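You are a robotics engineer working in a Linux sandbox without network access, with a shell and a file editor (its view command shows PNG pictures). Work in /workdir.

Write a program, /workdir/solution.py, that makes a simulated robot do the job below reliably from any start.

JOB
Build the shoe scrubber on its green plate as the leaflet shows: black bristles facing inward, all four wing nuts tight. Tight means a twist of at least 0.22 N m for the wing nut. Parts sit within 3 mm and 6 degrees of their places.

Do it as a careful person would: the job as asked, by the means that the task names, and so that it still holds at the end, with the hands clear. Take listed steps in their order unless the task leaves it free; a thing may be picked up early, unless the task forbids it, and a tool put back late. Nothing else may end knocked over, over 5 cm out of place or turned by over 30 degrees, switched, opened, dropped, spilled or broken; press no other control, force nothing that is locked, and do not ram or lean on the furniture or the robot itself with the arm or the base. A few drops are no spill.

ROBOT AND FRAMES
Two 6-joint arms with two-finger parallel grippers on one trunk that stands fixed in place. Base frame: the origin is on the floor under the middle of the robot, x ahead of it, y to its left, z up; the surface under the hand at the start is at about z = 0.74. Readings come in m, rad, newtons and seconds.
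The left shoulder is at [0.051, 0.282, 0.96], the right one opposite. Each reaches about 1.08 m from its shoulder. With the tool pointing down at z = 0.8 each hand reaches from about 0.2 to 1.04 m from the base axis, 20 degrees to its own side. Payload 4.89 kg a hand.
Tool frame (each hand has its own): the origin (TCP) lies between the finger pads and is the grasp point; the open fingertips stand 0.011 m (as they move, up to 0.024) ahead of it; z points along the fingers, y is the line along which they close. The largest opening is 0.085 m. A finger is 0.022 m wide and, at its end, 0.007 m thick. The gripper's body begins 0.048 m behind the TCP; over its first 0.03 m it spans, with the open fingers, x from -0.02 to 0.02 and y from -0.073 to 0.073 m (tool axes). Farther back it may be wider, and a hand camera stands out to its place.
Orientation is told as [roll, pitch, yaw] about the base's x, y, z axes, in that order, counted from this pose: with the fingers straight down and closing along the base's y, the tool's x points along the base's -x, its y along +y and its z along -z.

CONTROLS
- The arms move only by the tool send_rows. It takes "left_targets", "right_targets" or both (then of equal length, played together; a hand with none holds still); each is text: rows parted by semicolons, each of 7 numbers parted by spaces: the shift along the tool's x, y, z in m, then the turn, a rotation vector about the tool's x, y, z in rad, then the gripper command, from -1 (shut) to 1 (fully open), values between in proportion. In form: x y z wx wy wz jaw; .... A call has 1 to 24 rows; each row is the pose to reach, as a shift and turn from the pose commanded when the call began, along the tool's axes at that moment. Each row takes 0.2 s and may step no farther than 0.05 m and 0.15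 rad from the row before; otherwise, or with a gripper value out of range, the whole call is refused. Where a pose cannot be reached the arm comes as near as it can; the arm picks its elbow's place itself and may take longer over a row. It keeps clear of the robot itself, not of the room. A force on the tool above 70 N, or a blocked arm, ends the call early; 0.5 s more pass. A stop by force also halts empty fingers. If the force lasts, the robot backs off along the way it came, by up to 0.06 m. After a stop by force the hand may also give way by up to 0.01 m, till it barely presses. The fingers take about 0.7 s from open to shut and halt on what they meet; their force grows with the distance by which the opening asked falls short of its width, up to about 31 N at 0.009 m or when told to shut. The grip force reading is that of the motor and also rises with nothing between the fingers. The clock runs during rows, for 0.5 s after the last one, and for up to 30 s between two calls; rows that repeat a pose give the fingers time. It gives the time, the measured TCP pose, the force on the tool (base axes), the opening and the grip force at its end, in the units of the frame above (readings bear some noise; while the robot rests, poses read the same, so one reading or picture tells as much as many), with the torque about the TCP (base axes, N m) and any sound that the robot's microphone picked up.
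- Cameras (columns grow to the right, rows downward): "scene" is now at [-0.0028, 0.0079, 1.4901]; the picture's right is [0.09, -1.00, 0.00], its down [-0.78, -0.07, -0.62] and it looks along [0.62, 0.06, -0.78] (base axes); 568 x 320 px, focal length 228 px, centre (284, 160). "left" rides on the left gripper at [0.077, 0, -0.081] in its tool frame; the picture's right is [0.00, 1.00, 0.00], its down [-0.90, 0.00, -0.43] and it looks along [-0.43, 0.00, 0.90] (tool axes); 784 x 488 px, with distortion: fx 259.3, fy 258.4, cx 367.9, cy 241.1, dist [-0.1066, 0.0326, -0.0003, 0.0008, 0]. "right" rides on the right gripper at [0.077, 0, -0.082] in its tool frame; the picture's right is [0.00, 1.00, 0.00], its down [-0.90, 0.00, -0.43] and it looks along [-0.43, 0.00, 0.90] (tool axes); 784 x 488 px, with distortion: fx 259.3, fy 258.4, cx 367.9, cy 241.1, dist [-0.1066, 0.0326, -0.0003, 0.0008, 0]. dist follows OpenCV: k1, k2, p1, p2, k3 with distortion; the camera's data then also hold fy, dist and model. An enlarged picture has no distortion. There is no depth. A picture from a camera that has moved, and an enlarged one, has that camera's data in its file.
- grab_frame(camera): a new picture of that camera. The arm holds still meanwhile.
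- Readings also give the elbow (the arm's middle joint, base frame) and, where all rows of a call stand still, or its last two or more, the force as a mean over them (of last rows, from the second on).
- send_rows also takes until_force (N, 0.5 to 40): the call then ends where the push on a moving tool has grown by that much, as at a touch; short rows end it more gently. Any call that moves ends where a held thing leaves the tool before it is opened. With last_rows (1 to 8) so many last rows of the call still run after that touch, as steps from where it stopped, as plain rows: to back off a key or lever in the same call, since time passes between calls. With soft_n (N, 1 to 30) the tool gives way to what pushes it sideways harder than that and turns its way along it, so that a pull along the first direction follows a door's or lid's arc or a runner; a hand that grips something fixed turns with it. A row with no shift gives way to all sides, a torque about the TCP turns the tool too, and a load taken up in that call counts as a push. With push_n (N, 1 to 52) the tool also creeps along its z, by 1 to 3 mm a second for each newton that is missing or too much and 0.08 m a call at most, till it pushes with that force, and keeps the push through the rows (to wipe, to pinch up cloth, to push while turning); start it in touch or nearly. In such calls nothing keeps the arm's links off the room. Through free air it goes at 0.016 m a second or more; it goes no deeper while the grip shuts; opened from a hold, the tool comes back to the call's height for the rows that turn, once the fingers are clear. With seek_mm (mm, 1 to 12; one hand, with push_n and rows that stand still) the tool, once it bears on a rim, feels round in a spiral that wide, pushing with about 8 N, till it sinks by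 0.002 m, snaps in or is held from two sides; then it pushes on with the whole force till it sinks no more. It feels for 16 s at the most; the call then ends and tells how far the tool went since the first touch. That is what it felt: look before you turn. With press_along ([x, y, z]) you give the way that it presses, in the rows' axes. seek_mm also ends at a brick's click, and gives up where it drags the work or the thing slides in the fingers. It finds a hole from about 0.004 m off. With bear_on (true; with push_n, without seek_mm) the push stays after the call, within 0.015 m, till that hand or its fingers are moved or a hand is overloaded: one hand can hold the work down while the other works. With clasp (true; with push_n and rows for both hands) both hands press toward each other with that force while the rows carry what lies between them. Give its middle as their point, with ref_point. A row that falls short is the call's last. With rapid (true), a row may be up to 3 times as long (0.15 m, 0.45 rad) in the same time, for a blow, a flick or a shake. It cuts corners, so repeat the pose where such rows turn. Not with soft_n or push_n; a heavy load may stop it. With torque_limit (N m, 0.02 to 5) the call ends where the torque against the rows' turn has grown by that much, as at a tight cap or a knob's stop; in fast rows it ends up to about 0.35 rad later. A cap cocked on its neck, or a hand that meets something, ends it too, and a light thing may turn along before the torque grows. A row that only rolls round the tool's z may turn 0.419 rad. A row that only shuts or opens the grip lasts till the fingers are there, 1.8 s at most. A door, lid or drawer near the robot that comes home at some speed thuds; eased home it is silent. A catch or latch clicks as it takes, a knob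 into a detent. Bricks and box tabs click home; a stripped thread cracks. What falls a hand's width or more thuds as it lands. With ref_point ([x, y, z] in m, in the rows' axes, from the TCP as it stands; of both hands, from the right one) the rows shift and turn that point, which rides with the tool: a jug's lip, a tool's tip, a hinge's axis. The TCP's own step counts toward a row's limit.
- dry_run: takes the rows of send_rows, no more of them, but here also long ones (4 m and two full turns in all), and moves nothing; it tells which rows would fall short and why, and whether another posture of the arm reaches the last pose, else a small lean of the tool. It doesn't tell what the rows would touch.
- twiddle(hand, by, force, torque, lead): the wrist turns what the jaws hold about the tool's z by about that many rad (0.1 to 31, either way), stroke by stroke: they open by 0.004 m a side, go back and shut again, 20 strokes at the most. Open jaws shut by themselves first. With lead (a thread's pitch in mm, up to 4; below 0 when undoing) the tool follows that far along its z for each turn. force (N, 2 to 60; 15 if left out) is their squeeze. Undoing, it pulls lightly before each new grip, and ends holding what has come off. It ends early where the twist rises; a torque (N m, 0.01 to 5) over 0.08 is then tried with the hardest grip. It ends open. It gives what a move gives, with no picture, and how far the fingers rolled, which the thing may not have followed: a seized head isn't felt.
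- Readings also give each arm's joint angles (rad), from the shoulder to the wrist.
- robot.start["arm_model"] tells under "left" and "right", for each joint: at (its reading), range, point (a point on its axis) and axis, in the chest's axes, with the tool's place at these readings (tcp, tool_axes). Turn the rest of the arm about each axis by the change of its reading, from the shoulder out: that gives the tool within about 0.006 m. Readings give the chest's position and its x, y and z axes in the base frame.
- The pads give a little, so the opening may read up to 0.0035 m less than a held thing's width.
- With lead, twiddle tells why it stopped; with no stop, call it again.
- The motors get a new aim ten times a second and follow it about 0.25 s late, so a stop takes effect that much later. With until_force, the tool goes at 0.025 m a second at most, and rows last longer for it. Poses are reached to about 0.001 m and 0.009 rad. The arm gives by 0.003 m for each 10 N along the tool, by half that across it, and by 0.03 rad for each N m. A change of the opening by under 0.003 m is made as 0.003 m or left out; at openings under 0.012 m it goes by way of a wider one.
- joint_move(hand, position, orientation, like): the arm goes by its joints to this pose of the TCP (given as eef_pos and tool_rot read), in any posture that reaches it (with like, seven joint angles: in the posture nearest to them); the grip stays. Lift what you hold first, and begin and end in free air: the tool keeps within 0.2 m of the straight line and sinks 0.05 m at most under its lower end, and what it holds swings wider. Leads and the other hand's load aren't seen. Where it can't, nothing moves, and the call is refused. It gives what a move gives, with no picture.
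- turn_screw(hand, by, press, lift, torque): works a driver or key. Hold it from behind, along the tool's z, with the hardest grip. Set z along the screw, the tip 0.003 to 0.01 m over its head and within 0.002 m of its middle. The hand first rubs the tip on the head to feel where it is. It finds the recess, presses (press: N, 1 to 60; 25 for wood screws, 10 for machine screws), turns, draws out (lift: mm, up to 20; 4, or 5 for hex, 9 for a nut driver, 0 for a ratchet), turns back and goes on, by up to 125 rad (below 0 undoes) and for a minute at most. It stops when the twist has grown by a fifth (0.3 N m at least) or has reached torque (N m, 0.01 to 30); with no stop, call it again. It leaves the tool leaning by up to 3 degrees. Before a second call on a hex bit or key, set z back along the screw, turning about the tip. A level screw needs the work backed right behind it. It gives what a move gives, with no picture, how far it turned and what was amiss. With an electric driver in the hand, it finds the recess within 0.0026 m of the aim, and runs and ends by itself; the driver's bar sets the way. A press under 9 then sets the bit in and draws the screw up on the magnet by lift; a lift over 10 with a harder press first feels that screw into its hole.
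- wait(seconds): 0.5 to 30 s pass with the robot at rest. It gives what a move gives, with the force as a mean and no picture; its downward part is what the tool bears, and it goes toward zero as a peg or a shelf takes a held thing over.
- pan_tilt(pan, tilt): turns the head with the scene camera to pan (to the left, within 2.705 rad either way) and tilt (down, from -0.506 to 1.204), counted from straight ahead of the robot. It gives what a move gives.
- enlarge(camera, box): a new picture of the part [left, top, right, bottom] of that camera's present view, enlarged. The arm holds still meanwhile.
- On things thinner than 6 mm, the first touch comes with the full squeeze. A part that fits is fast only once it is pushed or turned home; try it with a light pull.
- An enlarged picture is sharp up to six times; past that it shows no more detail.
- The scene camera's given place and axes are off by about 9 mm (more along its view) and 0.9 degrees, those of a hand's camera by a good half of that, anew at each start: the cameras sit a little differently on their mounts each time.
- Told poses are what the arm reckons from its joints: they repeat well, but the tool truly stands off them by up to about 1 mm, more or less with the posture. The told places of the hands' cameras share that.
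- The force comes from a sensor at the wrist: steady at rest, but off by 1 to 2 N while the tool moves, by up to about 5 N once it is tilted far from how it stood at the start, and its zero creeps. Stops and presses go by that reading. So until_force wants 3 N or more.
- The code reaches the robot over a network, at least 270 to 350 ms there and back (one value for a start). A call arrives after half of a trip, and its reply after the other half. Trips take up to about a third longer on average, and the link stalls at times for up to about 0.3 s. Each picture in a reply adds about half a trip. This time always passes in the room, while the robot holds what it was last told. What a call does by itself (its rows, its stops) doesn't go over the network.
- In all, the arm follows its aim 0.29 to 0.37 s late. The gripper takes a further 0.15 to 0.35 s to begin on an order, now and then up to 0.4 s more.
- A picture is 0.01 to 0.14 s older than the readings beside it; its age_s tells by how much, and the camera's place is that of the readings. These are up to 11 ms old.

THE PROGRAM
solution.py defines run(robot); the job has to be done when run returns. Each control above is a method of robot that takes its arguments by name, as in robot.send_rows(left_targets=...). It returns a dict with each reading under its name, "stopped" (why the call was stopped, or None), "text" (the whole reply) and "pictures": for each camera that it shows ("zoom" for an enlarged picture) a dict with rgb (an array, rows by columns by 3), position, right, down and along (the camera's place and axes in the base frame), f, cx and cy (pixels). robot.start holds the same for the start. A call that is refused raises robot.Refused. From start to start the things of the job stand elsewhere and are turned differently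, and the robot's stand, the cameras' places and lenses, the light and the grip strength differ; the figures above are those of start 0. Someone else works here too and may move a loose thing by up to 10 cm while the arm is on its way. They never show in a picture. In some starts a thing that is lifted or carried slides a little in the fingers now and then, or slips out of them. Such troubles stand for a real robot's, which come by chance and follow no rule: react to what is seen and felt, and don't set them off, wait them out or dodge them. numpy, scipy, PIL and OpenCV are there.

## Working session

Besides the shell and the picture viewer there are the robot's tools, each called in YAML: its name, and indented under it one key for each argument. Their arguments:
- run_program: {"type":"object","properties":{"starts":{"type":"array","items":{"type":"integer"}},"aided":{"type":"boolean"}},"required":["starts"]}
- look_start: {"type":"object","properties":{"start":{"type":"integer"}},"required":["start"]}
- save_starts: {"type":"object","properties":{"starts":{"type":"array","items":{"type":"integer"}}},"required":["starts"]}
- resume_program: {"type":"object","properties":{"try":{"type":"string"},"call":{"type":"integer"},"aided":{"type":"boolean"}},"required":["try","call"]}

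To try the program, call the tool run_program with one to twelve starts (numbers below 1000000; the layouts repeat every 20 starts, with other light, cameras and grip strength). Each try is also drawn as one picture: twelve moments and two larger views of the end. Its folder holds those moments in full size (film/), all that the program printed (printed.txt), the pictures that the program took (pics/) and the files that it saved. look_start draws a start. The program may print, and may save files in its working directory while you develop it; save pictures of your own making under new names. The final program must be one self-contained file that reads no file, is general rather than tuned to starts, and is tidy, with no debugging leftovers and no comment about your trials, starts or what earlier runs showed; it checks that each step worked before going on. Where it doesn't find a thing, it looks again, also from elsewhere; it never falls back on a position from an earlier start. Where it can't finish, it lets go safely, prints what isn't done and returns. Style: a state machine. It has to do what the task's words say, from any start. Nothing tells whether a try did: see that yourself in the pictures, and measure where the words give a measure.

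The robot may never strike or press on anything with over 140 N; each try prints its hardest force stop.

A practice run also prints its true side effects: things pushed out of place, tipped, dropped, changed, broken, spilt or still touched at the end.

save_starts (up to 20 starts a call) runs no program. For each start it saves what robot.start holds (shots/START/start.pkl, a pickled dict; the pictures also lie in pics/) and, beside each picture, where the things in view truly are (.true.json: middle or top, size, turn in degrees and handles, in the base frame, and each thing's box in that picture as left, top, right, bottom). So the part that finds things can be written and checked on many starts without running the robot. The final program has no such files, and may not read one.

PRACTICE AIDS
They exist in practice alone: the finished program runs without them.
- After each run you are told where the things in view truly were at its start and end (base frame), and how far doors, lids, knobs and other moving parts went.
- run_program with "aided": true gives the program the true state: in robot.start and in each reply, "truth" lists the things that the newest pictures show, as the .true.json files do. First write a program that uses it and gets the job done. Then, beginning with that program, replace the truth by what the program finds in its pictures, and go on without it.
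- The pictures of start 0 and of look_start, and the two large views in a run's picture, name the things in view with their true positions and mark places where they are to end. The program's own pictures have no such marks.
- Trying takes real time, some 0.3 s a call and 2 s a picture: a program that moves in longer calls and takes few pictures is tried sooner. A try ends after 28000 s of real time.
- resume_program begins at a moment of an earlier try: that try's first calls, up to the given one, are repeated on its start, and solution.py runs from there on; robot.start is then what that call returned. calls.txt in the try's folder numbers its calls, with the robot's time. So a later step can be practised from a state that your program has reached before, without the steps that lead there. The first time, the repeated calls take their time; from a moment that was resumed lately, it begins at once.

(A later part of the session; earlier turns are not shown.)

```bash
cd /workdir; cat dev/p2b_find.py dev/p3_arm.py
```

```text
# ---------------------------------------------------------------- finding things

class Thing:
    def __init__(self, kind, pose):
        self.kind, self.shape, self.pose = kind, SHAPES[kind], pose
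        self.failures, self.doubted = 0, False

    @property
    def middle(self):
        return apply(self.pose, self.shape.middle)

    @property
    def corners(self):
        return apply(self.pose, self.shape.corners)


def screens_of(things, but=None):
    return [(thing.shape, thing.pose) for thing in things if thing is not but and thing.kind != 'tray']


def top_of(things, places):
    """The height of the table or of the highest of the things at each place."""
    tops = np.full(len(places), TABLE)
    for thing in things:
        for prism in thing.shape.prisms:
            corners = apply(thing.pose, np.vstack([prism.low, prism.high]))[:, :2]
            near = np.all((places[:, :2] > corners.min(0)) & (places[:, :2] < corners.max(0)), 1)
            enter, leave = prism.span(apply(inverse(thing.pose), places[near] * (1, 1, 0)), thing.pose[2:3, :3])
            tops[near] = np.maximum(tops[near], np.where(enter < leave, leave, 0))
    return tops


# The ways a part can lie, as turns from upright. A nut on its side mostly rolls till a wing touches down.
NUT_ROLLS = (0.307, -0.307)
RESTS = {
    'red brush': [turn(a * PI / 2 * X) for a in range(4)],
    'side brush': [turn(a * PI / 2 * X) for a in range(4)],
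    'scraper bar': [turn(a * X) for a in (0, 1.83, -1.83)],
    'sleeve': [turn(a * PI / 2 * X) for a in range(2)],
    'wing nut': [np.eye(4), *(turn(PI / 2 * X) @ turn(a * Z) for a in (*NUT_ROLLS, 0)), turn(2.15 * X), turn(PI * X)],
}
TELLTALES = {'side brush': 'black', 'red brush': 'red', 'wing nut': 'brass', 'sleeve': 'black', 'scraper bar': 'steel'}
SMALL = ('sleeve', 'wing nut')


def resting(kind, rotation, place, level):
    """The pose of a thing, turned so, that touches a level with its middle over the place."""
    shape = SHAPES[kind]
    pose = rotation @ shift(-shape.middle)
    return shift(*place[:2], level - apply(pose, shape.corners)[:, 2].min()) @ pose


def rested(kind, pose):
    """The same pose, levelled where it is within the pictures' error of a way to rest."""
    middle = SHAPES[kind].middle
    if kind == 'sleeve':
        pose = pose @ about(middle, PI * X * (pose[2, 2] < 0))
        pose = pose @ turn(-np.arctan2(pose[2, 0], pose[2, 1]) * Z * (pose[2, 2] < 0.9))
    for rest in RESTS[kind]:
        for up in (rest[2, :3], rest[2, :3] * (1, -1, 1)):
            if up @ pose[2, :3] > np.cos(0.035 if kind == 'scraper bar' else 0.06):
                return pose @ about(middle, np.cross(up, pose[2, :3]))
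    return pose


def covered(shot, screens, grow):
    """The pixels that the hand and the known things take up."""
    mask = np.zeros(shot.rgb.shape[:2], np.uint8)
    for shape, pose in (*shot.screens, *screens):
        for prism in shape.prisms:
            pixels = np.clip(shot.project(apply(pose, np.vstack([prism.low, prism.high]))), -9000, 9000)
            cv2.fillConvexPoly(mask, cv2.convexHull(np.int32(pixels + 0.5)), 1)
    return cv2.dilate(mask, np.ones((2 * grow + 1,) * 2, np.uint8)) > 0


def blobs(kind, shot, masks, known):
    """Where patches of a kind's colour lie outside the masking things: place, direction and room for search."""
    shape, size = SHAPES[kind], shot.table_pixel
    mask = shot.masks[TELLTALES[kind]] & ~covered(shot, screens_of(masks), round(2.5 * MM / size))
    width = round((2 if kind == 'wing nut' else 7) * MM / size) | 1
    mask = cv2.morphologyEx(mask, cv2.MORPH_CLOSE, np.ones((5, 5)))
    mask = cv2.morphologyEx(mask, cv2.MORPH_OPEN, np.ones((width, width)))
    least, most = {'wing nut': (80, 3000), 'sleeve': (120, 4000)}.get(kind, (1400, 20000))
    count, labels, stats, _ = cv2.connectedComponentsWithStats(mask)
    for k in range(1, count):
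        if least < stats[k, 4] * (size / MM) ** 2 < most:
            pixels = np.argwhere(labels == k)[:, ::-1]
            ray = shot.on_level(np.tile(pixels.mean(0), (45, 1)), TABLE + np.arange(88, -1, -2)[:, None] * MM)
            level = ray[np.argmax(ray[:, 2] < top_of(known, ray) + MM), 2]
            points = shot.on_level(pixels, level + min(shape.middle[2], 0.02))
            spreads, axes = np.linalg.eigh(np.cov(points[:, :2].T))
            yield points.mean(0), np.arctan2(axes[1, 1], axes[0, 1]), np.sqrt(12 * spreads[::-1])


def streaks(shot, known):
    """Long straight edges beside grey that no known thing explains, told as blobs tells its patches."""
    busy = covered(shot, screens_of(known), 3)
    for tray in (thing for thing in known if thing.kind == 'tray'):
        rim = np.int32(shot.project(apply(tray.pose, tray.shape.prisms[0].high)))
        busy |= cv2.polylines(np.zeros(busy.shape, np.uint8), [np.clip(rim, -9000, 9000)], True, 1, 7) > 0
    grey = np.uint8(np.clip(128 + 250 * (shot.tones[..., 2] - np.median(shot.tones[..., 2])) / 2, 0, 255))
    lines = cv2.createLineSegmentDetector().detect(grey)[0]
    plain = cv2.dilate(shot.masks['steel'] & ~shot.masks['table'], np.ones((5, 5)))
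    for ends in () if lines is None else lines.reshape(-1, 2, 2):
        a, b = shot.on_level(ends, TABLE + 0.012)
        along = np.linspace(a, b, 20)
        if (0.04 < np.linalg.norm(b - a) < 0.225 and look_up(shot, busy, along).mean() < 0.4
                and look_up(shot, plain, along).mean() > 0.5):
            yield (a + b) / 2, np.arctan2(*(b - a)[1::-1]), np.array([np.linalg.norm(b - a), 0])


def settle(kind, pose, shots, screens, doubt=(0.004,) * 3 + (0.1,) * 3):
    """Fits a thing from a rough pose; returns its pose and how well the pictures bear it out (0 to 1)."""
    pose, share = fit(SHAPES[kind], pose, shots, doubt, screens=screens)
    return pose, share * likeness(SHAPES[kind], pose, shots, screens)[0]


def still_there(thing, shots, others):
    """Whether the pictures show a thing where it was, or do not show that place."""
    pose, quality = settle(thing.kind, thing.pose, shots, screens_of(others))
    if quality > 0.55:
        thing.pose = rested(thing.kind, pose)
    return quality > 0.55 or likeness(thing.shape, thing.pose, shots, screens_of(others))[1] < 10


def identify(kind, clue, shots, known):
    """The likeliest pose of a thing of this kind at a clue, and how well the pictures bear it out."""
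    place, way, (length, breadth) = clue
    shape, screens = SHAPES[kind], screens_of(known)
    if kind in SMALL:
        yaws = np.arange(0, PI if kind == 'sleeve' else 2 * PI, PI / 12)
        reach = [np.arange(-r, r, 0.0015) for r in (max(0.009, v / 2 - 0.005) for v in (length, breadth))]
    else:
        yaws = way + (np.array([0, -0.025, 0.025]) if kind == 'scraper bar' else
                      np.array([0, -0.05, 0.05, -0.1, 0.1]) if length > 2.2 * breadth else np.arange(0, PI, 0.06))
        along = (0.23 - length) / 2 if kind == 'scraper bar' else 0.012 + abs(length - 0.135) / 2
        reach = [np.arange(-along, along, 0.0025), np.arange(-0.027, 0.027, 0.0015)]
    shifts = apply(turn(way * Z), grid(*reach, [0]))
    ends = place + np.outer([-1, 1], [np.cos(way), np.sin(way), 0]) * shape.radius
    shots = [shot for shot in shots if shot.sees(np.linspace(*ends, 5)).sum() > 1]
    if not shots:
        return None, 0
    best = max(shots, key=lambda shot: shot.sees(np.linspace(*ends, 9)).sum()
               - np.linalg.norm((place - shot.told[:3, 3])[:2]))
    levels, counts = np.unique(top_of(known, place + shifts).round(3), return_counts=True)
    levels = levels[np.argsort(-counts)[:2]]
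    poses = [resting(kind, turn(yaw * Z) @ rest, place, level) for level in levels
             for k, rest in enumerate(RESTS[kind]) for yaw in (yaws[:1] if (kind, k) == ('sleeve', 0) else yaws)]
    tries = [settle(kind, pose, shots, screens) for score, pose in search(shape, poses, shifts, best, 4) if score > 0.2]
    return max(tries, key=lambda pair: pair[1], default=(None, 0))


def examine(thing, shots, known):
    """A roughly known thing's pose from close views, and how well they bear it out."""
    kind, middle = thing.kind, thing.shape.middle
    size = {'scraper bar': (0.21, 0), 'sleeve': (0, 0), 'wing nut': (0, 0)}.get(kind, (0.135, 0))
    tries = [settle(kind, thing.pose @ about(middle, roll * X), shots, screens_of(known)) for roll in (0, 0.17, -0.17)]
    tries.append(identify(kind, (thing.middle, np.arctan2(*thing.pose[1::-1, 0]), size), shots, known))
    tries = [(rested(kind, pose), quality) for pose, quality in tries if quality > 0]
    return max(tries, key=lambda pair: pair[1] + 0.04 * (pair[0][2, 2] > 0.9999), default=(thing.pose, 0))


MAP_X, MAP_Y = np.arange(0.1, 1.3, 0.004), np.arange(-0.8, 0.85, 0.004)


def top_view(shots, colours, level):
    """For each colour, a map of the level: 1 where the sharpest pictures show it, nan where none looks."""
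    places, votes, total = grid(MAP_X, MAP_Y, [level]), 0, 0
    for shot in shots:
        weight = look_up(shot, ~covered(shot, (), 4), places) / shot.table_pixel ** 2
        votes = votes + weight * np.array([look_up(shot, shot.masks[name], places) for name in colours])
        total = total + weight
    return (votes / np.where(total > 0, total, np.nan)).reshape(len(colours), len(MAP_X), -1)


def find_boards(kind, shots, screens=()):
    """The plates or trays that the pictures show as large patches of their colour."""
    shape, found = SHAPES[kind], []
    mask = np.uint8(top_view(shots, [shape.prisms[0].colour], TABLE + 0.009)[0] > 0.45)
    mask = cv2.morphologyEx(cv2.morphologyEx(mask, cv2.MORPH_OPEN, np.ones((2, 2))), cv2.MORPH_CLOSE, np.ones((7, 7)))
    for contour in cv2.findContours(mask, cv2.RETR_EXTERNAL, cv2.CHAIN_APPROX_SIMPLE)[0]:
        middle, sides, angle = cv2.minAreaRect(np.float32([(MAP_X[i], MAP_Y[j]) for j, i in contour[:, 0]]))
        if min(sides) < 0.18 or max(sides) > 0.36:
            continue
        tries = []
        for yaw, size in ((np.radians(angle), sides), (np.radians(angle + 90), sides[::-1])):
            if kind == 'plate' or abs(np.cos(yaw)) > 0.7:
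                rough = shift(*middle, TABLE) @ turn(((yaw + PI / 2) % PI - PI / 2) * Z)
                excess = np.array(size) / 2 - shape.corners.max(0)[:2]
                tries += [fit(shape, rough @ shift(corner), shots, (0.01, 0.01, 2e-4, 1e-3, 1e-3, 0.05),
                              screens=screens, reaches=(8, 6, 4, 2.5, 1.5, 1, 0.7))
                          for corner in grid(*[(-v, v) if abs(v) > 0.005 else (0,) for v in excess], [0])]
        pose, share = max(tries, key=lambda pair: pair[1])
        if share > 0.35:
            found.append(Thing(kind, pose))
    return found


def overlaps(thing, others):
    """Whether a thing would take up the same room as one of the others."""
    points = apply(thing.pose, thing.shape.faces[:, :3])
    return any(other.shape.contains(apply(inverse(other.pose), points), 0.002).mean() > 0.25 for other in others
               if other.kind != 'tray' and np.linalg.norm(other.middle - thing.middle) < other.shape.radius + 0.02)


def find(kind, shots, known, allowed, most):
    """Up to so many further things of a kind, in places that are allowed; at last also on top of other things."""
    found, tried, guesses = [], [], []
    for everywhere, least in ((False, 0.7), (False, 0.7), (False, 0.7), (True, 0.7), (True, 0.55)):
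        masks = [thing for thing in known + found
                 if not everywhere or thing.kind == 'tray' or TELLTALES.get(thing.kind) == TELLTALES[kind]]
        clues = [clue for shot in shots for clue in (streaks(shot, masks) if kind == 'scraper bar'
                                                     else blobs(kind, shot, masks, known)) if allowed(clue[0])]
        for clue in sorted(clues, key=lambda clue: -clue[2][0]):
            if (any(np.linalg.norm(clue[0] - place) < 0.006 for place in tried)
                    or any(thing.shape.contains(apply(inverse(thing.pose), [clue[0]]), 0.012)[0]
                           for quality, thing in guesses if quality > 0.7 and thing not in found)):
                continue
            tried.append(clue[0])
            pose, quality = identify(kind, clue, shots, known + found)
            if quality > 0.55:
                guesses.append((quality, Thing(kind, rested(kind, pose))))
        for quality, thing in sorted(guesses, key=lambda pair: -pair[0]):
            if len(found) < most and quality > least and not overlaps(thing, known + found):
                found.append(thing)
        if len(found) == most:
            break
    return found


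def find_on_posts(seat, plate, shots, known):
    """A part that has slid down over the seat's pins or studs by itself, in a list; else an empty one."""
    shape, poses = SHAPES[seat.kind], seat.poses(plate)[:12 if seat.kind == 'wing nut' else 1]
    heights = np.outer(np.arange(0, seat.drop, 0.002), Z)
    tries = [settle(seat.kind, pose, shots, screens_of(known))
             for shot in shots for score, pose in search(shape, poses, heights, shot, 1) if score > 0.3]
    pose, quality = max(tries, key=lambda pair: pair[1], default=(None, 0))
    return [Thing(seat.kind, pose)] if quality > 0.55 and not overlaps(Thing(seat.kind, pose), known[1:]) else []


# ---------------------------------------------------------------- arms

FULL_OPENING = 0.0852
DRIFT = np.repeat([0.001, 0.006], 3)      # how unsure a stop leaves the commanded pose; a larger miss is lag
LINK_RADII = np.array([0.055, 0.055, 0.055, 0.045, 0.045, 0.07])


class Arm:
    """One arm with its gripper and camera."""

    def __init__(self, robot, name):
        self.robot, self.name = robot, name
        self.side = 1 if name == 'left' else -1
        self.camera = Camera(robot, name)
        self.read(robot.start)
        self.aim, self.opening = self.pose, FULL_OPENING
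        self.held = self.grip = self.in_hand = None
        self.park = shift(0.28, 0.41 * self.side, 1.1) @ DOWN
        self.mount = inverse(self.pose) @ told_pose(robot.start['pictures'][name])
        self.measure_links(robot.start['arm_model'][name], robot.start['chest position'])

    def measure_links(self, model, chest):
        point, axis = np.array(model['point']), np.array(model['axis'])
        wrist = point[5] + axis[5] * ((point[6] - point[5]) @ axis[5])
        self.base = point[0] + chest
        self.upper = np.linalg.norm(np.cross(point[3] - point[1], axis[1]))
        self.fore = np.linalg.norm(np.cross(point[4] - point[3], axis[1]))
        self.knuckle = abs((wrist - point[4]) @ axis[5])
        self.offset = (wrist - point[0]) @ axis[1]
        self.tool = np.linalg.norm(model['tcp'] - wrist)
        self.limits = np.array(model['range'])[[0, 1, 3, 4, 5, 6]]

    def read(self, reading):
        tilt = Rotation.from_euler('xyz', reading[self.name + '_tool_rot']).as_matrix()
        self.reading, self.told = reading, frame(tilt, reading[self.name + '_eef_pos']) @ DOWN

    @property
    def pose(self):
        return self.camera.bias @ self.told

    @property
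    def width(self):
        return self.reading[self.name + '_width']

    @property
    def force(self):
        return np.array(self.reading[self.name + '_ft_force'])

    @property
    def torque(self):
        return np.array(self.reading[self.name + '_torque'])

    @property
    def spin(self):
        """How far the wrist is rolled about the tool's z."""
        return -self.side * self.reading[self.name + '_joint angles'][6]

    def solve(self, poses):
        """Joint angles for a stack of poses, their room to the limits, and points along the arm."""
        place, tool_x, tool_z = poses[:, :3, 3], poses[:, :3, 0], poses[:, :3, 2]
        wrist = place - self.tool * tool_z
        out = wrist - self.base
        away = np.maximum(np.hypot(out[:, 0], out[:, 1]), abs(self.offset) + 1e-6)
        heading = np.arctan2(out[:, 1], out[:, 0]) - np.arcsin(self.offset / away)
        ahead = np.c_[np.cos(heading), np.sin(heading), np.zeros(len(poses))]
        across = np.cross(Z, ahead)
        link = unit(np.cross(tool_z, across))
        end = out - self.knuckle * link
        far, high = np.sum(end * ahead, 1), end[:, 2]
        cosine = (far ** 2 + high ** 2 - self.upper ** 2 - self.fore ** 2) / (2 * self.upper * self.fore)
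        elbow = np.arccos(np.clip(cosine, -1, 1))
        shoulder = np.arctan2(far, high) - np.arctan2(self.fore * np.sin(elbow),
                                                      self.upper + self.fore * np.cos(elbow))
        pitch = shoulder + elbow + PI / 2 - np.arctan2(np.sum(link * ahead, 1), link[:, 2])
        swing = PI / 2 + np.arcsin(np.clip(self.side * np.sum(tool_z * across, 1), -1, 1))
        roll = -self.side * np.arctan2(np.sum(np.cross(-link, tool_x) * tool_z, 1), np.sum(-link * tool_x, 1))
        joints = np.c_[-self.side * heading, shoulder, elbow, pitch, swing, roll]
        room = np.minimum(joints - self.limits[:, 0], self.limits[:, 1] - joints)
        room[:, 2] = np.minimum(elbow - 0.25, self.limits[2, 1] - elbow)
        room[:, 4] = 1.25 - np.abs(swing - PI / 2)
        first = wrist - self.knuckle * link
        bend = self.base + self.upper * (np.sin(shoulder)[:, None] * ahead + np.cos(shoulder)[:, None] * Z)
        second = first - self.offset * across
        points = np.stack([wrist, first, second, (3 * second + bend) / 4, (second + bend) / 2, bend], 1)
        return joints, room.min(1), points

    def attitude(self, joints):
        """The tool's rotation at these joint angles."""
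        pan, shoulder, elbow, pitch, swing, roll = joints
        return (turn(-self.side * pan * Z) @ turn((shoulder + elbow - pitch) * Y)
                @ turn(self.side * (swing - PI / 2) * X) @ DOWN @ turn(-self.side * roll * Z))[:3, :3]

    def between(self, start, goal, step=0.035):
        """Poses along a straight line; the wrist turns the way that its joints allow."""
        first, last = self.solve(np.array([start, goal]))[0]
        way = goal[:3, 3] - start[:3, 3]
        swing = np.abs(last - first)[[0, 4, 5]].sum() + abs((last - first) @ [0, 1, 1, -1, 0, 0])
        count = int(max(np.linalg.norm(way) / step, swing / 0.13 if gap(start, goal)[1] > 0.13 else 0)) + 1
        return [frame(self.attitude(first + (last - first) * k), start[:3, 3] + way * k)
                for k in np.arange(1, count) / count] + [goal]

    def rows(self, poses, openings):
        back, rows = inverse(self.aim), [np.zeros(7)]
        for pose, opening in zip(poses, openings):
            row = np.r_[twist(back @ pose), 2 * opening / FULL_OPENING - 1]
            if row[3:6] @ rows[-1][3:6] < -4:
                row[3:6] -= 2 * PI * unit(row[3:6])
            rows.append(row)
        return '; '.join(' '.join('%.5f' % v for v in row) for row in rows[1:])

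    def send(self, poses, openings=None, **options):
        """Plays the poses; returns why the robot stopped early, or None."""
        openings = [self.opening] * len(poses) if openings is None else openings
        for k in range(0, len(poses), 24):
            rows = self.rows(poses[k:k + 24], openings[k:k + 24])
            self.read(self.robot.send_rows(**{self.name + '_targets': rows}, **options))
            self.aim, self.opening = poses[k:k + 24][-1], openings[k:k + 24][-1]
            miss = twist(inverse(self.aim) @ self.pose)
            if self.reading['stopped'] or np.linalg.norm(miss[:3]) > 0.006 or np.linalg.norm(miss[3:]) > 0.04:
                self.aim = self.pose
                return self.reading['stopped'] or 'the arm fell short'
            self.aim = self.aim @ untwist(0.4 * np.clip(miss, -DRIFT, DRIFT))
        return None

    def follow(self, poses):
        """Goes through poses that should all be in free air."""
        stop = self.send(poses)
        if stop:
            raise Trouble(stop)

    def line(self, goal):
        self.follow(self.between(self.aim, goal))

    def feel(self, *goals, force=4):
        """Creeps through the goals; tells whether the hand met something first."""
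        poses = [pose for a, b in zip((self.aim, *goals), goals) for pose in self.between(a, b, 0.005)]
        return self.send(poses, until_force=force) is not None

    def seek(self):
        """Feels round in a small spiral till the held thing sinks over its post."""
        self.send([self.aim] * 2, push_n=8, seek_mm=3)
        self.aim = self.pose

    def roll(self, angle, step, **options):
        """Turns the wrist about the tool's z; tells whether it was stopped."""
        angles = np.linspace(0, angle, int(abs(angle) / step) + 2)[1:]
        return self.send([self.aim @ turn(a * Z) for a in angles], **options) is not None

    def set_jaws(self, opening):
        self.send([self.aim], [min(opening, FULL_OPENING)])

    def shoot(self, points, margin=0.006):
        """An enlarged picture that takes in these points; the fingers and what they hold screen part of it."""
        shot = self.camera.enlarge(self.pose @ self.mount, points, margin)
        self.told = shot.told @ inverse(self.mount)       # the arm may have settled since its last reading
        shot.screens = [(gripper_outline(round(self.width / MM)), self.pose)]
        shot.screens += [(self.held.shape, self.pose @ self.in_hand)] if self.held else []
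        return shot

    def viewpoint(self, target, distance, rotation, lean):
        """The tool pose whose camera sees the target clear of the fingers, from this distance."""
        way = rotation[:3, :3] @ (-np.sin(lean), 0, np.cos(lean))
        return frame(rotation[:3, :3], target - distance * way - rotation[:3, :3] @ self.mount[:3, 3])
```

```bash
cd /workdir; cat dev/p4_plan.py dev/p4b_bench.py
```

```text
# ---------------------------------------------------------------- room to move

def run_of(flags, axis, inside):
    """The ends of the stretch round a point of the axis in which the flags are mostly set."""
    gaps = axis[np.convolve(~flags, np.ones(3), 'same') > 2]
    return max(gaps[gaps < inside], default=axis[0]) + 0.006, min(gaps[gaps > inside], default=axis[-1]) - 0.006


class Room:
    """The table's edges, the walls on its left and behind it, and the leaflet that leans back under a shelf."""

    def __init__(self, shots, plate):
        x, y = plate[:2, 3]
        table, paper, board, green = np.nan_to_num(top_view(shots, ('table', 'paper', 'board', 'green'), TABLE))
        near, aside = np.abs(MAP_X - x + 0.05) < 0.28, np.abs(MAP_Y - y)
        self.right, self.left = run_of(table[near].mean(0) > 0.12, MAP_Y, y)
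        self.front = run_of((table + green)[:, aside < 0.15].mean(1) > 0.3, MAP_X, x - 0.2)[0]
        self.back = run_of(table[:, (aside > 0.33) & (aside < 0.53)].mean(1) > 0.15, MAP_X, x)[1]
        self.foot = run_of(paper[:, aside < 0.12].mean(1) < 0.3, MAP_X, x)[1]
        self.leaflet = run_of(table[np.abs(MAP_X - self.foot - 0.025) < 0.015].mean(0) < 0.5, MAP_Y, y)
        if self.left - self.right < 1.0 or self.back - self.front < 0.5 or self.foot > self.back:
            raise Trouble('the table and the leaflet are not made out')

    def holds(self, place):
        """Whether a part can lie here."""
        x, y = place[:2]
        return (self.front + 0.01 < x < self.back - 0.03 and self.right + 0.01 < y < self.left - 0.02
                and (x < self.foot or not self.leaflet[0] < y < self.leaflet[1]))

    def clears(self, points, radius):
        """Whether balls round the points (along the last but one axis) all keep off walls, shelf and leaflet."""
        x, y, z = np.moveaxis(points, -1, 0)
        beside = (y + radius < self.leaflet[0]) | (y - radius > self.leaflet[1]) | (z - radius > TABLE + 0.28)
        return np.all((y + radius < self.left - 0.005) & (x + radius < self.back)
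                      & ((z + radius < TABLE + 0.6) | (x + radius < self.foot))
                      & (beside | (x + 1.2 * radius < self.foot + 0.6 * (z - TABLE))), -1)


class Terrain:
    """The heights of the things on the table, on a millimetre grid, grown sideways by several margins."""
    ORIGIN, SIZE = np.array([0.1, -0.75]), np.array([1150, 1550])
    PRICES = np.array([np.inf, 6, 3, 1.5, 0.5, 0])      # for no room, and for 0, 2, 4, 8 and 16 mm

    def __init__(self, things):
        top = np.full(self.SIZE, TABLE, np.float32)
        for thing in things:
            low, high = (self.cells(ends) for ends in (thing.corners.min(0), thing.corners.max(0) + MM))
            places = grid(*map(np.arange, low, high), [0]) * MM + np.r_[self.ORIGIN + MM / 2, 0]
            patch = top[low[0]:high[0], low[1]:high[1]]
            patch[:] = np.maximum(patch, top_of([thing], places).reshape(patch.shape))
        self.levels = [top]
        for steps in (1, 1, 2, 4):
            self.levels.append(cv2.dilate(self.levels[-1], cv2.getStructuringElement(cv2.MORPH_ELLIPSE, (5, 5)),
                                          iterations=steps))

    def cells(self, points):
        return np.clip(((points[..., :2] - self.ORIGIN) / MM).astype(int), 0, self.SIZE - 1)

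    def headroom(self, points):
        """For each margin, the least height of the points (along the last but one axis) over the things."""
        cells = self.cells(points) @ (self.SIZE[1], 1)
        return np.array([np.min(points[..., 2] - level.ravel()[cells], -1) for level in self.levels])

    def free_radius(self, places, room):
        """How far the places are from things and from the table's edges."""
        away = cv2.distanceTransform(np.uint8(self.levels[0] < TABLE + MM), cv2.DIST_L2, 3) * MM
        cells, x, y = self.cells(places), places[..., 0], places[..., 1]
        return np.min([away[cells[..., 0], cells[..., 1]], x - room.front, room.foot - x,
                       room.left - 0.15 - y, y - room.right], 0)


@lru_cache(maxsize=None)
def hand_points(opening, width):
    """Points on the fingers, both as they open and as they grip (whole mm), and on the rest of the hand."""
    fingers = [prism.edges(3 * MM)[:, :3] for size in {opening, width} for prism in gripper(size)[0]]
    body = [rows[:, :3] for prism in gripper(opening)[1] for rows in (prism.edges(0.014), prism.faces(0.014))]
    return np.vstack(fingers), np.vstack(body)


def carried(poses, points):
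    """The points as each of a stack of poses carries them."""
    return np.float32(points) @ np.float32(poses[:, :3, :3]).transpose(0, 2, 1) + np.float32(poses[:, None, :3, 3])


# ---------------------------------------------------------------- grips and seats

class Grip:
    """A tool pose in a part's frame: the pads meet the part at a point that lies depth behind their tips."""

    def __init__(self, flip, point, width, price=0.0, pitch=0.0, side=np.eye(4), depth=6, aside=0):
        self.width, self.price = width * MM, price + abs(aside) / 20
        self.point = np.array([aside * MM, 0, fingertip(self.width) - depth * MM])
        self.pose = shift(np.array(point) * MM) @ side @ DOWN @ turn(pitch * Y) @ flip @ shift(-self.point)


HALF_TURNS = [np.eye(4), turn(PI * Z)]
ALL_TURNS = [turn(a * Z) for a in np.arange(24) * PI / 12]
PITCHES = [(flip, a) for flip in HALF_TURNS for a in (0, 0.3, -0.3, 0.55, -0.55)]
ROUND = [(flip, a) for flip in HALF_TURNS for a in np.radians(np.arange(-175, 180, 10))]
GRIPS = {
    'red brush': [Grip(f, (x, 0, 13 + 10 * abs(a)), 32, abs(x) / 15 + 6 * abs(a), a)
                  for x in (0, 25, -25) for f, a in PITCHES],
    'scraper bar': [Grip(f, (x, 0, 20), 4, abs(x) / 50 + 6 * abs(a), a) for x in (0, 25, -25) for f, a in PITCHES],
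    'side brush': [Grip(f, (x, 13.4, 14), 52.8, abs(x) / 15 + 6 * abs(a), a) for x in (0, 25, -25) for f, a in PITCHES],
    'sleeve': [Grip(f, (0, 0, 20), 19, 6 * abs(a), a) for f, a in PITCHES[:5]],
    'wing nut': [Grip(np.eye(4), (0, 0, 9), 15.4)],
}
# Grips that only serve to turn a part upright or to get it out of a tight spot.
SPARE_GRIPS = {
    'red brush': [Grip(f, (x, 0, 20), 40, 3 * abs(a), a, turn(PI / 2 * X)) for x in (52, -52) for f, a in PITCHES],
    'scraper bar': [Grip(f, (x, -3, 2), 4, 3 * abs(a), a, turn(PI / 2 * X)) for x in (63, -63) for f, a in PITCHES],
    'side brush': [Grip(f, (x, y, 15), 30, 3 * abs(a), a, turn(b * X))
                   for x in (55, -55) for f, a in PITCHES for y, b in ((0, PI / 2), (6, -PI / 2))],
    'sleeve': [Grip(f, (0, 0, 18), 19, 0, a, aside=d) for f, a in ROUND[9:27] for d in (0, 5, -5)]
    + [Grip(f, (0, y, 15), 30, 1 + y / 5, 0, turn(-PI / 2 * X)) for f in HALF_TURNS for y in (0, 7)],
    'wing nut': [Grip(f, (0, 0, 15), 38.6, 5 - depth, a, turn(PI / 2 * Z), depth, d)
                 for f, a in ROUND[:36] for depth, d in ((5, 0), (5, 5.5), (5, -5.5), (3, 0), (3, 5), (3, -5))]
    + [Grip(f, (0, 0, 15), 37.9, price, a, turn((PI / 2 + roll) * Z), depth, d * sign)
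       for f, a in ROUND[:36] for roll in NUT_ROLLS for sign in (1, -1)
       for price, depth, d in ((1, 5.8, 4.8), (3, 5.3, 5.3), (1, 6.4, 1), (3, 5.7, 1))],
}
ALIKE = {       # the turns that leave a part looking the same
    'red brush': HALF_TURNS, 'scraper bar': HALF_TURNS, 'wing nut': HALF_TURNS,
    'side brush': [np.eye(4), about((0, 0, 0.015), PI * Y)],
    'sleeve': [a @ b for a in ALL_TURNS for b in (np.eye(4), about((0, 0, 0.015), PI * Y))],
}


class Seat:
    """A part's place on the plate, and the height of the pins or studs that it goes over."""

    def __init__(self, kind, x, y, z, yaw=0.0, entry=STUD_TOP):
        self.kind, self.pose = kind, shift(np.array([x, y, z]) * MM) @ turn(yaw * Z)
        self.drop = (entry - z) * MM
        self.thing = None

    def poses(self, plate):
        turns = ALL_TURNS if self.kind in SMALL else ALIKE[self.kind]
        return [plate @ self.pose @ same for same in turns]

    def takes(self, thing, plate, proud=0.0025):
        """Whether the thing sits here as the leaflet shows, or no more than so much higher."""
        local = [inverse(plate @ self.pose) @ thing.pose @ same for same in ALIKE[self.kind]]
        return thing.kind == self.kind and any(
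            np.hypot(*pose[:2, 3]) < 0.003 and -0.003 < pose[2, 3] < proud and pose[2, 2] > np.cos(0.1)
            and (self.kind in SMALL or pose[0, 0] > np.cos(0.05)) for pose in local)


def leaflet_steps():
    return [[Seat('red brush', 0, 0, PLATE_TOP, PI / 2, PIN_TOP)],
            [Seat('red brush', x, 0, PLATE_TOP, PI / 2, PIN_TOP) for x in (-50, 50)],
            [Seat('scraper bar', 0, y, COLLAR_TOP) for y in (-83, 83)],
            [Seat('sleeve', x, y, 22) for x, y in STUDS],
            [Seat('side brush', x, 0, 52, np.sign(x) * PI / 2) for x in (-93, 93)],
            [Seat('wing nut', x, y, 82) for x, y in STUDS]]


# ---------------------------------------------------------------- getting about

HAND_BALLS = np.array([(0, 0, -0.01, 0.04), (0, 0, -0.08, 0.07), (0.08, 0, -0.1, 0.03), (0, 0, -0.19, 0.05)])
SLACKS = np.array([20, 14, 10, 7, 5]) * MM      # how much wider than a part the jaws may open
LEAST_OPENING = 0.013
SHOVE = 0.06
OVER_ALL = TABLE + (STUD_TOP + 25) * MM      # hand and load pass over everything from this height up


def upward(tool):
    """The way up that lies in the plane of the pads."""
    return unit(Z - tool[2, 1] * tool[:3, 1])


def at_height(pose, least):
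    return shift(max(0, least - pose[2, 3]) * Z) @ pose


def load_of(arm):
    """Points on what the hand holds, in the tool's frame."""
    return apply(arm.in_hand, arm.held.shape.corners) if arm.held else np.zeros((0, 3))


def overhead(arm, pose):
    """The pose, raised if need be till hand and load are over all things."""
    size = round(arm.width / MM)
    lowest = apply(pose, np.vstack([*hand_points(size, size), load_of(arm)]))[:, 2].min()
    return shift(max(0, OVER_ALL - lowest) * Z) @ pose


class Bench:
    """What is known of the things on the table, and how the arms get about over them."""

    def __init__(self, arms, room, plate):
        self.arms, self.room, self.plate = arms, room, plate
        self.things, self.shunned = [plate], []
        self.mapped = None, None

    def other(self, arm):
        return self.arms[arm is self.arms[0]]

    def terrain(self, but=None):
        things = [thing for thing in self.things if thing is not but]
        key = [thing.pose.tobytes() for thing in things]
        if key != self.mapped[0]:
            self.mapped = key, Terrain(things)
        return self.mapped[1]

    def ease(self, arm, poses):
        """The joints' room to their limits; none where hand or arm would meet the room, the studs or the other arm."""
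        _, ease, links = arm.solve(poses)
        balls = np.concatenate([links, carried(poses, HAND_BALLS[:, :3])], 1)
        other = self.other(arm)
        parked = np.vstack([other.solve(other.park[None])[2][0], apply(other.park, HAND_BALLS[:, :3])])
        over_plate = np.linalg.norm(links[..., :2] - self.plate.pose[:2, 3], axis=2) < 0.22
        free = (self.room.clears(balls, np.r_[LINK_RADII, HAND_BALLS[:, 3]])
                & np.all(links[..., 2] - LINK_RADII > TABLE + np.where(over_plate, 0.11, 0.065), 1)
                & (np.linalg.norm(balls[:, :, None] - parked, axis=3).min((1, 2)) > 0.18))
        return np.where(free, ease, -1)

    def hand_price(self, poses, width, slack, but):
        """The price of how near the fingers and the rest of the hand come to the things."""
        opening = np.clip(width + slack, LEAST_OPENING, FULL_OPENING)
        fingers, body = (self.terrain(but).headroom(carried(poses, points))
                         for points in hand_points(round(opening / MM), round(width / MM)))
        return (Terrain.PRICES[np.sum(fingers > 0.7 * MM, 0)] + 3 * np.exp(-np.abs(fingers[0]) / 0.002)
                + Terrain.PRICES[[0, 0, 0, 1, 3, 5]][np.sum(body > 0.005, 0)] + 3 * np.exp(-np.abs(body[0]) / 0.008))

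    def rate(self, arm, poses, width=FULL_OPENING, but=None, slack=SLACKS[-1]):
        """A price for each tool pose: low where arm and hand have room, infinite where they can't go."""
        prices = np.full(len(poses), np.inf)
        kept = np.flatnonzero(poses[:, 2, 2] < -np.cos(1.0))
        if len(kept):
            raised = poses[kept]
            raised[:, 2, 3] = np.maximum(raised[:, 2, 3], TABLE + 0.17)
            ease = np.minimum(self.ease(arm, poses[kept]), self.ease(arm, raised))
            kept, ease = kept[ease > 0.04], ease[ease > 0.04]
        if len(kept):
            poses = poses[kept]
            prices[kept] = (0.3 / ease + 0.2 * np.abs(arm.solve(poses)[0][:, 5]) + 3 * (1 + poses[:, 2, 2])
                            + 5 * np.abs(poses[:, 2, 1]) + 6 * np.maximum(0, -arm.side * poses[:, 1, 3])
                            + self.hand_price(poses, width, slack, but))
        return prices

    def opening_for(self, pose, width, but=None):
        """The widest opening round a part for which the neighbours leave room."""
        prices = np.array([self.hand_price(pose[None], width, slack, but)[0] for slack in SLACKS])
        best = np.argmin(np.minimum(prices, 99) + 0.035 / SLACKS)
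        return np.clip(width + SLACKS[best if np.isfinite(prices[best]) else -1], LEAST_OPENING, FULL_OPENING)

    def shoves(self, arm, thing):
        """The ways to push a thing along with the fingertips: a price, and the tool's first and last pose."""
        terrain, points = self.terrain(thing), apply(thing.pose, thing.shape.edges[:, :3])
        size = round(LEAST_OPENING / MM)
        for spin in ALL_TURNS:
            steps = np.outer(np.linspace(0, SHOVE + 0.004, 17), spin[:3, 0])
            behind = np.min((points - thing.middle) @ spin[:3, 0]) - 0.015
            end, room = thing.middle + steps[-1], terrain.headroom(points + steps[:, None])[0]
            for flip in HALF_TURNS if room.min() > min(room[0], 0) - 0.002 and self.room.holds(end) else ():
                tools = np.array([shift(thing.middle + step) @ spin @ shift(behind * X) @ flip @ DOWN for step in steps])
                tools[:, 2, 3] += 0.0015 - terrain.headroom(carried(tools, hand_points(size, size)[0]))[1].min()
                if points[:, 2].max() > tools[0, 2, 3] - fingertip(LEAST_OPENING) + 0.003:
                    yield (self.rate(arm, tools, LEAST_OPENING, thing, 0).max() + 500 * (tools[0, 2, 3] - TABLE)
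                           - 400 * min(terrain.free_radius(end, self.room), 0.05), tools[0], tools[-1])

    def crossing(self, arm, stops):
        """Poses over all things from above the first stop to above the last; None if the arm can't take them."""
        def through(poses):
            return np.array([poses[0]] + [pose for a, b in zip(poses, poses[1:]) if sum(gap(a, b)) > 1e-4
                                          for pose in arm.between(a, b)])
        floor = max(overhead(arm, frame(pose[:3, :3]))[2, 3] for pose in through(stops))
        poses = through([at_height(stop, floor) for stop in stops])
        if np.all(self.ease(arm, poses[1:]) > 0) and self.room.clears(carried(poses[1:], load_of(arm)), 0.005).all():
            return list(poses)
        return None

    def travel(self, arm, goal, alone=True):
        """Goes up, across and, by feel, down to the goal; the other arm makes way first."""
        if alone:
            self.park(self.other(arm))
        start, middle = arm.aim, (self.plate.pose[0, 3] - 0.2, 0.15 * arm.side, TABLE + 0.2)
        for stops in ([], [frame(goal[:3, :3], start[:3, 3])], [frame(start[:3, :3], goal[:3, 3])],
                      [frame(start[:3, :3], middle), frame(goal[:3, :3], middle)]):
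            poses = self.crossing(arm, [start, *stops, goal])
            if poses:
                break
        else:
            raise Trouble('there is no free way for the %s arm' % arm.name)
        low = overhead(arm, goal)
        arm.follow(arm.between(start, poses[0]) + poses[1:] + arm.between(poses[-1], low))
        if low[2, 3] > goal[2, 3] + MM and arm.feel(goal, force=6):
            raise Trouble('the %s hand met something on its way down' % arm.name)

    def park(self, arm):
        if gap(arm.pose, arm.park)[0] > 0.02:
            self.travel(arm, arm.park, alone=False)

    def view_from(self, arm, target, distance, rotation, lean):
        """Brings the hand's camera to look at a target, as nearly as asked as the arm can; tells if it could."""
        changes = grid([0, -0.15, -0.3, -0.5, 0.15], [0, 0.15, -0.15, 0.3, -0.3], [0, 0.4, -0.4], [0, 0.05])
        poses = np.array([arm.viewpoint(target, distance + back, turn((roll, pitch, 0)) @ turn(yaw * Z) @ rotation, lean)
                          for pitch, roll, yaw, back in changes])
        prices = self.rate(arm, poses) + np.abs(changes) @ (12, 14, 6, 40)
        if np.isinf(prices.min()):
            return False
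        self.travel(arm, poses[prices.argmin()])
        if not arm.held and arm.opening < FULL_OPENING:
            arm.set_jaws(FULL_OPENING)
        return True

    def free_places(self, count):
        """Bare places in front of the plate, the roomiest and most central first."""
        wanted = self.plate.pose[:3, 3] * (1, 0.7, 1) - 0.23 * X
        places = wanted + grid(np.arange(-0.12, 0.1, 0.02), np.arange(-0.3, 0.31, 0.02), [0])
        merit = (np.minimum(self.terrain().free_radius(places, self.room), 0.125)
                 - 0.15 * np.linalg.norm(places - wanted, axis=1))
        chosen = list(self.shunned)
        for _ in range(count):
            taken = sum(np.linalg.norm((places - place)[:, :2], axis=1) < 0.05 for place in chosen)
            chosen.append(places[np.argmax(merit - taken)])
        return chosen[-count:]

    def bare_under(self, shape, poses):
        """For which poses of a part there is bare table under it and round it."""
        points = carried(poses, shape.edges[::3, :3])
        points[..., 2] = TABLE + MM
        return (self.terrain().headroom(points)[-1] > 0) & (points[..., 0].min(1) > self.room.front + 0.02)
```

```bash
cd /workdir; sed -n 1,270p dev/p5_job.py
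```

```text
# ---------------------------------------------------------------- the job

CALIBRATION_VIEWS = [(0, -0.15, 0), (0, -0.15, 1.4), (-0.4, -0.1, 0), (0, -0.55, 0), (0, -0.15, -1.4), (0.25, -0.25, 0)]
SURVEY_VIEWS = [(-0.38, 0.12), (-0.11, 0.12), (-0.11, 0.36), (-0.38, 0.36)]
SURVEY_NUDGES = [(0, 0), (-0.05, 0.05), (0.06, -0.04), (0.02, 0.1)]
SEARCH_ORDER = ('side brush', 'red brush', 'wing nut', 'sleeve', 'scraper bar')
SEAT_NUDGES = np.array([(0, 0, 0), (0, 0, 0), (1.3, 0, 0), (-1.3, 0, 0), (0, 1.3, 0), (0, -1.3, 0)]) * MM
# How far above its seat a part may seem to stop and still be down; a nut stops where its thread begins.
PROUD = {'red brush': 0.0035, 'scraper bar': 0.006, 'sleeve': 0.006, 'side brush': 0.006, 'wing nut': 0.0105}
TIGHT = 0.42        # N m at the wrist: the twist asked for, the thread's drag and a margin
NOTHING = 1.5 * MM      # shut jaws that read less hold nothing
MOST_TROUBLES, MOST_PICKS, MOST_STROKES = 30, 70, 24


class Job:
    """The state machine: each state is a method that returns the next one, or None at the end."""

    def __init__(self, robot):
        self.robot = robot
        self.arms = [Arm(robot, 'left'), Arm(robot, 'right')]
        self.head = Camera(robot, 'scene')
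        self.steps = leaflet_steps()
        self.seats = [seat for step in self.steps for seat in step]
        self.bench = self.plate = self.overview = None
        self.arm = self.thing = self.grip = self.lean = self.seat = self.goal = None
        self.uncalibrated = list(self.arms)
        self.surveys = self.troubles = self.picks = 0
        self.put_aside = self.stale = False
        self.chance = np.random.default_rng(0)

    def run(self):
        state = self.locate
        while state:
            try:
                state = state()
            except (Trouble, self.robot.Refused) as trouble:
                print('%s: %s' % (state.__name__, trouble))
                self.troubles += 1
                state = self.recover if self.troubles < MOST_TROUBLES + 4 else self.finish

    # ------------------------------------------------------------ what is known

    @property
    def spent(self):
        return self.troubles >= MOST_TROUBLES or self.picks >= MOST_PICKS

    @property
    def open_seats(self):
        """The empty seats of the leaflet's first unfinished step."""
        return next((seats for step in self.steps if (seats := [seat for seat in step if not seat.thing])), [])

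    @property
    def built(self):
        return [seat.thing for seat in self.seats if seat.thing]

    @property
    def loose(self):
        return [thing for thing in self.bench.things if thing.kind in GRIPS and thing not in self.built]

    def others(self, thing):
        return [other for other in self.bench.things if other is not thing]

    def seat_of(self, thing, proud=0.0025):
        return next((seat for seat in self.open_seats if seat.takes(thing, self.plate.pose, proud)), None)

    def build_in(self, thing, seat):
        thing.pose = min(seat.poses(self.plate.pose), key=lambda home: gap(home, thing.pose)[1])
        seat.thing = thing
        print('%s built in' % thing.kind)

    def move_plate(self, pose):
        change = pose @ inverse(self.plate.pose)
        for thing in [self.plate, *self.built]:
            thing.pose = change @ thing.pose

    def measure_held(self, arm):
        """Finds how the part sits in the hand; tells whether the picture made that clear."""
        if arm.width < NOTHING:
            raise Trouble('the %s has slipped out of the jaws' % arm.held.kind)
        shape, grip = arm.held.shape, arm.grip
        shot = arm.shoot(apply(arm.pose @ arm.in_hand, shape.corners), 0.012)
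        shot.screens.pop()
        axes = arm.pose @ shift(grip.point)
        slid = twist(shift(-grip.point) @ arm.in_hand @ grip.pose @ shift(grip.point))
        pose = axes @ untwist(slid * (1, 0, 1, 0, 1, 0)) @ shift(-grip.point) @ inverse(grip.pose)      # flat to the pads
        sway = (0.012, 0.1, 0.015)
        best, share = fit(shape, pose, [shot], (0.001, 0.0005, 0.004, *sway), axes)
        if share < 0.7:
            for down, along, swing in grid([0, 0.005, 0.01, 0.015, 0.02], [0, 0.003, -0.003, 0.006, -0.006], [0, 0.12, -0.12]):
                start = shift(along * axes[:3, 0] - down * Z) @ about(axes[:3, 3], swing * axes[:3, 1]) @ pose
                found = fit(shape, start, [shot], (0.003, 0.0005, 0.004, *sway), axes)
                best, share = found if found[1] > share + 0.03 else (best, share)
        risen = (best @ inverse(pose) @ axes - axes)[2, 3]
        if risen > -0.002:      # it has not slid down, so its depth is better known from the pick
            best = fit(shape, shift(-risen * Z) @ best, [shot], (0.001, 0.0005, 0.0003, *sway), axes)[0]
        if share > 0.45:
            arm.in_hand = inverse(arm.pose) @ best
        return share > 0.45

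    # ------------------------------------------------------------ plans

    def outlets(self, arm, kind):
        """Where a hand can take a part of this kind: (price, state, poses of the part), the cheapest first."""
        shape, seats = SHAPES[kind], [seat for seat in self.open_seats if seat.kind == kind]
        found = [(0, self.insert, [pose for seat in seats for pose in seat.poses(self.plate.pose)])]
        places = self.bench.free_places(3)
        if kind not in SMALL:
            middle = shift(*places[0][:2], TABLE + 0.17) @ turn(arm.side * PI / 4 * X)
            found.append((26, self.hand_over, [middle @ same for same in ALIKE[kind]]))
        for k, rest in enumerate(RESTS[kind]):
            yaws = np.arange(12) * PI / 6 if k == 0 else np.array([0, PI]) + PI / 2 * (kind in SMALL)
            poses = np.array([resting(kind, turn(yaw * Z) @ rest, place, TABLE) for place in places for yaw in yaws])
            found.append((60 + 8 * k if k else 24, self.set_down, poses[self.bench.bare_under(shape, poses)]))
        return sorted((outlet for outlet in found if len(outlet[2]) and (outlet[1] == self.set_down or not self.put_aside)),
                      key=lambda outlet: outlet[0])

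    def onward(self, arm, kind, grip, in_hand, outlets, limit=np.inf):
        """The cheapest way on for a part in this grip: price, state and the part's pose."""
        best = limit, None, None
        for price, state, poses in outlets:
            if price < best[0] and state != (self.hand_over if grip in GRIPS[kind] else self.insert):
                prices = price + self.bench.rate(arm, np.array(poses) @ inverse(in_hand), grip.width, slack=0.002)
                best = (prices.min(), state, poses[prices.argmin()]) if prices.min() < best[0] else best
        return best if best[1] else (np.inf, None, None)

    def best_pick(self, thing):
        """The cheapest way to take up a part and bring it on: price, arm, grip, the part's like pose and a lean.

        The more often the part has given trouble, the more readily a dearer way is tried.
        """
        kind, options = thing.kind, []
        leans = [0] if kind in SMALL else [0, 0.15, -0.15, 0.3, -0.3]
        ways = [(same, lean) for same in ALIKE[kind] for lean in leans]
        for grip in GRIPS[kind] + ([] if self.seat_of(thing, PROUD[kind]) else SPARE_GRIPS[kind]):
            tilted = {lean: grip.pose @ about(grip.point, lean * X) for lean in leans}
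            poses = np.array([thing.pose @ same @ tilted[lean] for same, lean in ways])
            for arm in self.arms:
                prices = (self.bench.rate(arm, poses, grip.width, thing) + [50 * abs(lean) for _, lean in ways]
                          + self.chance.uniform(0, 4 * thing.failures))
                options.append((grip.price + prices.min(), arm, grip, *ways[prices.argmin()]))
        outlets = {arm: self.outlets(arm, kind) for arm in self.arms}
        best = (np.inf,)
        for price, arm, grip, same, lean in sorted(options, key=lambda option: option[0]):
            if price < best[0]:
                price += self.onward(arm, kind, grip, inverse(grip.pose), outlets[arm], best[0] - price)[0]
                best = (price, arm, grip, thing.pose @ same, lean) if price < best[0] else best
        return best

    # ------------------------------------------------------------ states: getting to know the bench

    def locate(self):
        """Finds the plate and the room with the head's camera."""
        for arm in self.arms:
            arm.line(arm.park)
        for pan in (0, 0.5, -0.5):
            self.robot.pan_tilt(pan=pan + 0.03 * self.troubles, tilt=0.9)
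            self.overview = Shot(self.robot.grab_frame(camera='scene')['pictures']['scene'], self.head)
            patch = green_patch(self.overview, TABLE + PLATE_TOP * MM)
            if patch and 0.17 < patch[1].min() and patch[1].max() < 0.33:
                self.plate = Thing('plate', shift(*patch[0], TABLE) @ turn(patch[2] * Z))
                self.head.learn_table(self.overview, self.plate.pose)
                self.bench = Bench(self.arms, Room([self.overview], self.plate.pose), self.plate)
                self.uncalibrated = list(self.arms)
                return self.calibrate
        raise Trouble('the green plate is not in sight')

    def calibrate(self):
        """Finds a hand camera's true place from six views of the plate, and ties its frame to the plate."""
        arm, shots, plate = self.uncalibrated[0], [], self.plate.pose
        arm.camera.fix, arm.camera.bias = np.eye(4), np.eye(4)
        arm.set_jaws(0)
        fingers, tool = arm.shoot(apply(arm.pose, SEAM), 0.022), arm.pose
        for roll, pitch, yaw in CALIBRATION_VIEWS:
            rotation = turn((roll * arm.side, pitch, 0)) @ turn(yaw * arm.side * Z) @ DOWN
            if not self.bench.view_from(arm, plate[:3, 3] + 0.04 * Z, 0.29, rotation, 0.12):
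                continue
            if not shots:
                plate = rough_plate(arm.shoot(plate[:3, 3] + grid([-0.15, 0.15], [-0.15, 0.15], [0]), 0))
            shots.append(arm.shoot(apply(plate, MARKS), 0.018))
        plate, misfit = calibrate(arm.camera, shots, plate, fingers, tool) if len(shots) > 3 else (plate, np.inf)
        if misfit > 0.7 * MM:
            raise Trouble('the views of the plate do not agree')
        if arm is self.arms[0]:
            self.head.bias = shift(*(plate[:2, 3] - self.plate.pose[:2, 3]), 0) @ self.head.bias
            self.plate.pose = frame(plate[:3, :3], (*plate[:2, 3], TABLE))
        if np.linalg.norm((self.plate.pose - plate)[:2, 3]) > 0.005:
            raise Trouble('the hands see the plate in different places')
        arm.camera.bias = shift((self.plate.pose - plate)[:3, 3])
        self.uncalibrated.pop(0)
        return self.calibrate if self.uncalibrated else self.survey

    def survey(self):
        """Looks over the whole table, each time from other places, and finds what is not yet built in."""
        bench, shots = self.bench, []
        nudge = SURVEY_NUDGES[self.surveys % len(SURVEY_NUDGES)]
        self.surveys += 1
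        for arm in self.arms:
            for ahead, aside in np.add(SURVEY_VIEWS, nudge):
                target = np.array([bench.room.foot + ahead, self.plate.pose[1, 3] + arm.side * aside, TABLE])
                if bench.view_from(arm, target, 0.4, DOWN, 0.12):
                    shots.append(arm.shoot(target + grid([-0.17, 0.19], [-0.22, 0.22], [0]), 0))
                    if arm.camera.table_colour is None:
                        arm.camera.learn_table(shots[-1], self.plate.pose)
        if self.surveys == 1:
            bench.room = Room([*shots, self.overview], self.plate.pose)
        self.find_plate(shots)
        self.find_parts(shots)
        bench.shunned, self.stale, self.thing = [], False, None
        return self.choose

    def find_plate(self, shots):
        doubt = (0.002, 0.002, 1e-5, 1e-5, 1e-5, 0.01)
        pose, share = fit(self.plate.shape, self.plate.pose, shots, doubt, screens=screens_of(self.built))
        if share < 0.4:
            plates = find_boards('plate', shots)
            if not plates:
                raise Trouble('the plate is not to be seen')
            pose = min((plates[0].pose @ same for same in HALF_TURNS), key=lambda new: gap(new, pose)[1])
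        self.move_plate(pose)

    def find_parts(self, shots):
        """Keeps the parts that are still where they were, and looks for the rest."""
        known = [self.plate, *find_boards('tray', shots), *self.built]
        known += [thing for thing in self.loose if not thing.doubted and still_there(thing, shots, self.others(thing))]
        for seat in self.open_seats if self.picks else ():
            known += find_on_posts(seat, self.plate.pose, shots, known)
        for kind in SEARCH_ORDER:
            wanted = sum(seat.kind == kind for seat in self.seats) - sum(thing.kind == kind for thing in known)
            known += find(kind, shots, known, self.bench.room.holds, wanted) if wanted > 0 else []
        self.bench.things = known

    # ------------------------------------------------------------ states: fetching a part

    def choose(self):
        """Takes on the part for the leaflet's next step that is easiest to get at."""
        if not self.open_seats or self.spent:
            return self.finish
        if self.stale:
            return self.survey
        kind, self.put_aside = self.open_seats[0].kind, False
        things = [thing for thing in self.loose if thing.kind == kind]
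        if not things:
            raise Trouble('no %s is in sight' % kind)
        plans = [(self.best_pick(thing), thing) for thing in ([self.thing] if self.thing in things else things)]
        plan, self.thing = min(plans, key=lambda pair: min(pair[0][0], 200) + 10 * pair[1].failures)
        self.arm = plan[1] if np.isfinite(plan[0]) else self.arms[int(self.thing.middle[1] < 0)]
        return self.inspect

    def inspect(self):
        """Looks at the part closely from two sides, and plans the grip."""
        arm, thing, shots = self.arm, self.thing, []
        for yaw in (-0.8, 0.8):
            if self.bench.view_from(arm, thing.middle, 0.17 + thing.shape.radius, turn(yaw * Z) @ DOWN, 0.4):
                shots.append(arm.shoot(thing.corners, 0.03))
        pose, quality = examine(thing, shots, self.others(thing))
        if quality < 0.5:
            thing.doubted = True
            raise Trouble('the %s is not where it was' % thing.kind)
        thing.pose = pose
        if thing.kind != 'wing nut' and self.seat_of(thing):
            self.build_in(thing, self.seat_of(thing))
            return self.choose
        plan = self.best_pick(thing)
        if np.isinf(plan[0]):
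            return self.shove
        self.arm, self.grip, thing.pose, self.lean = plan[1:]
        return self.pick
```

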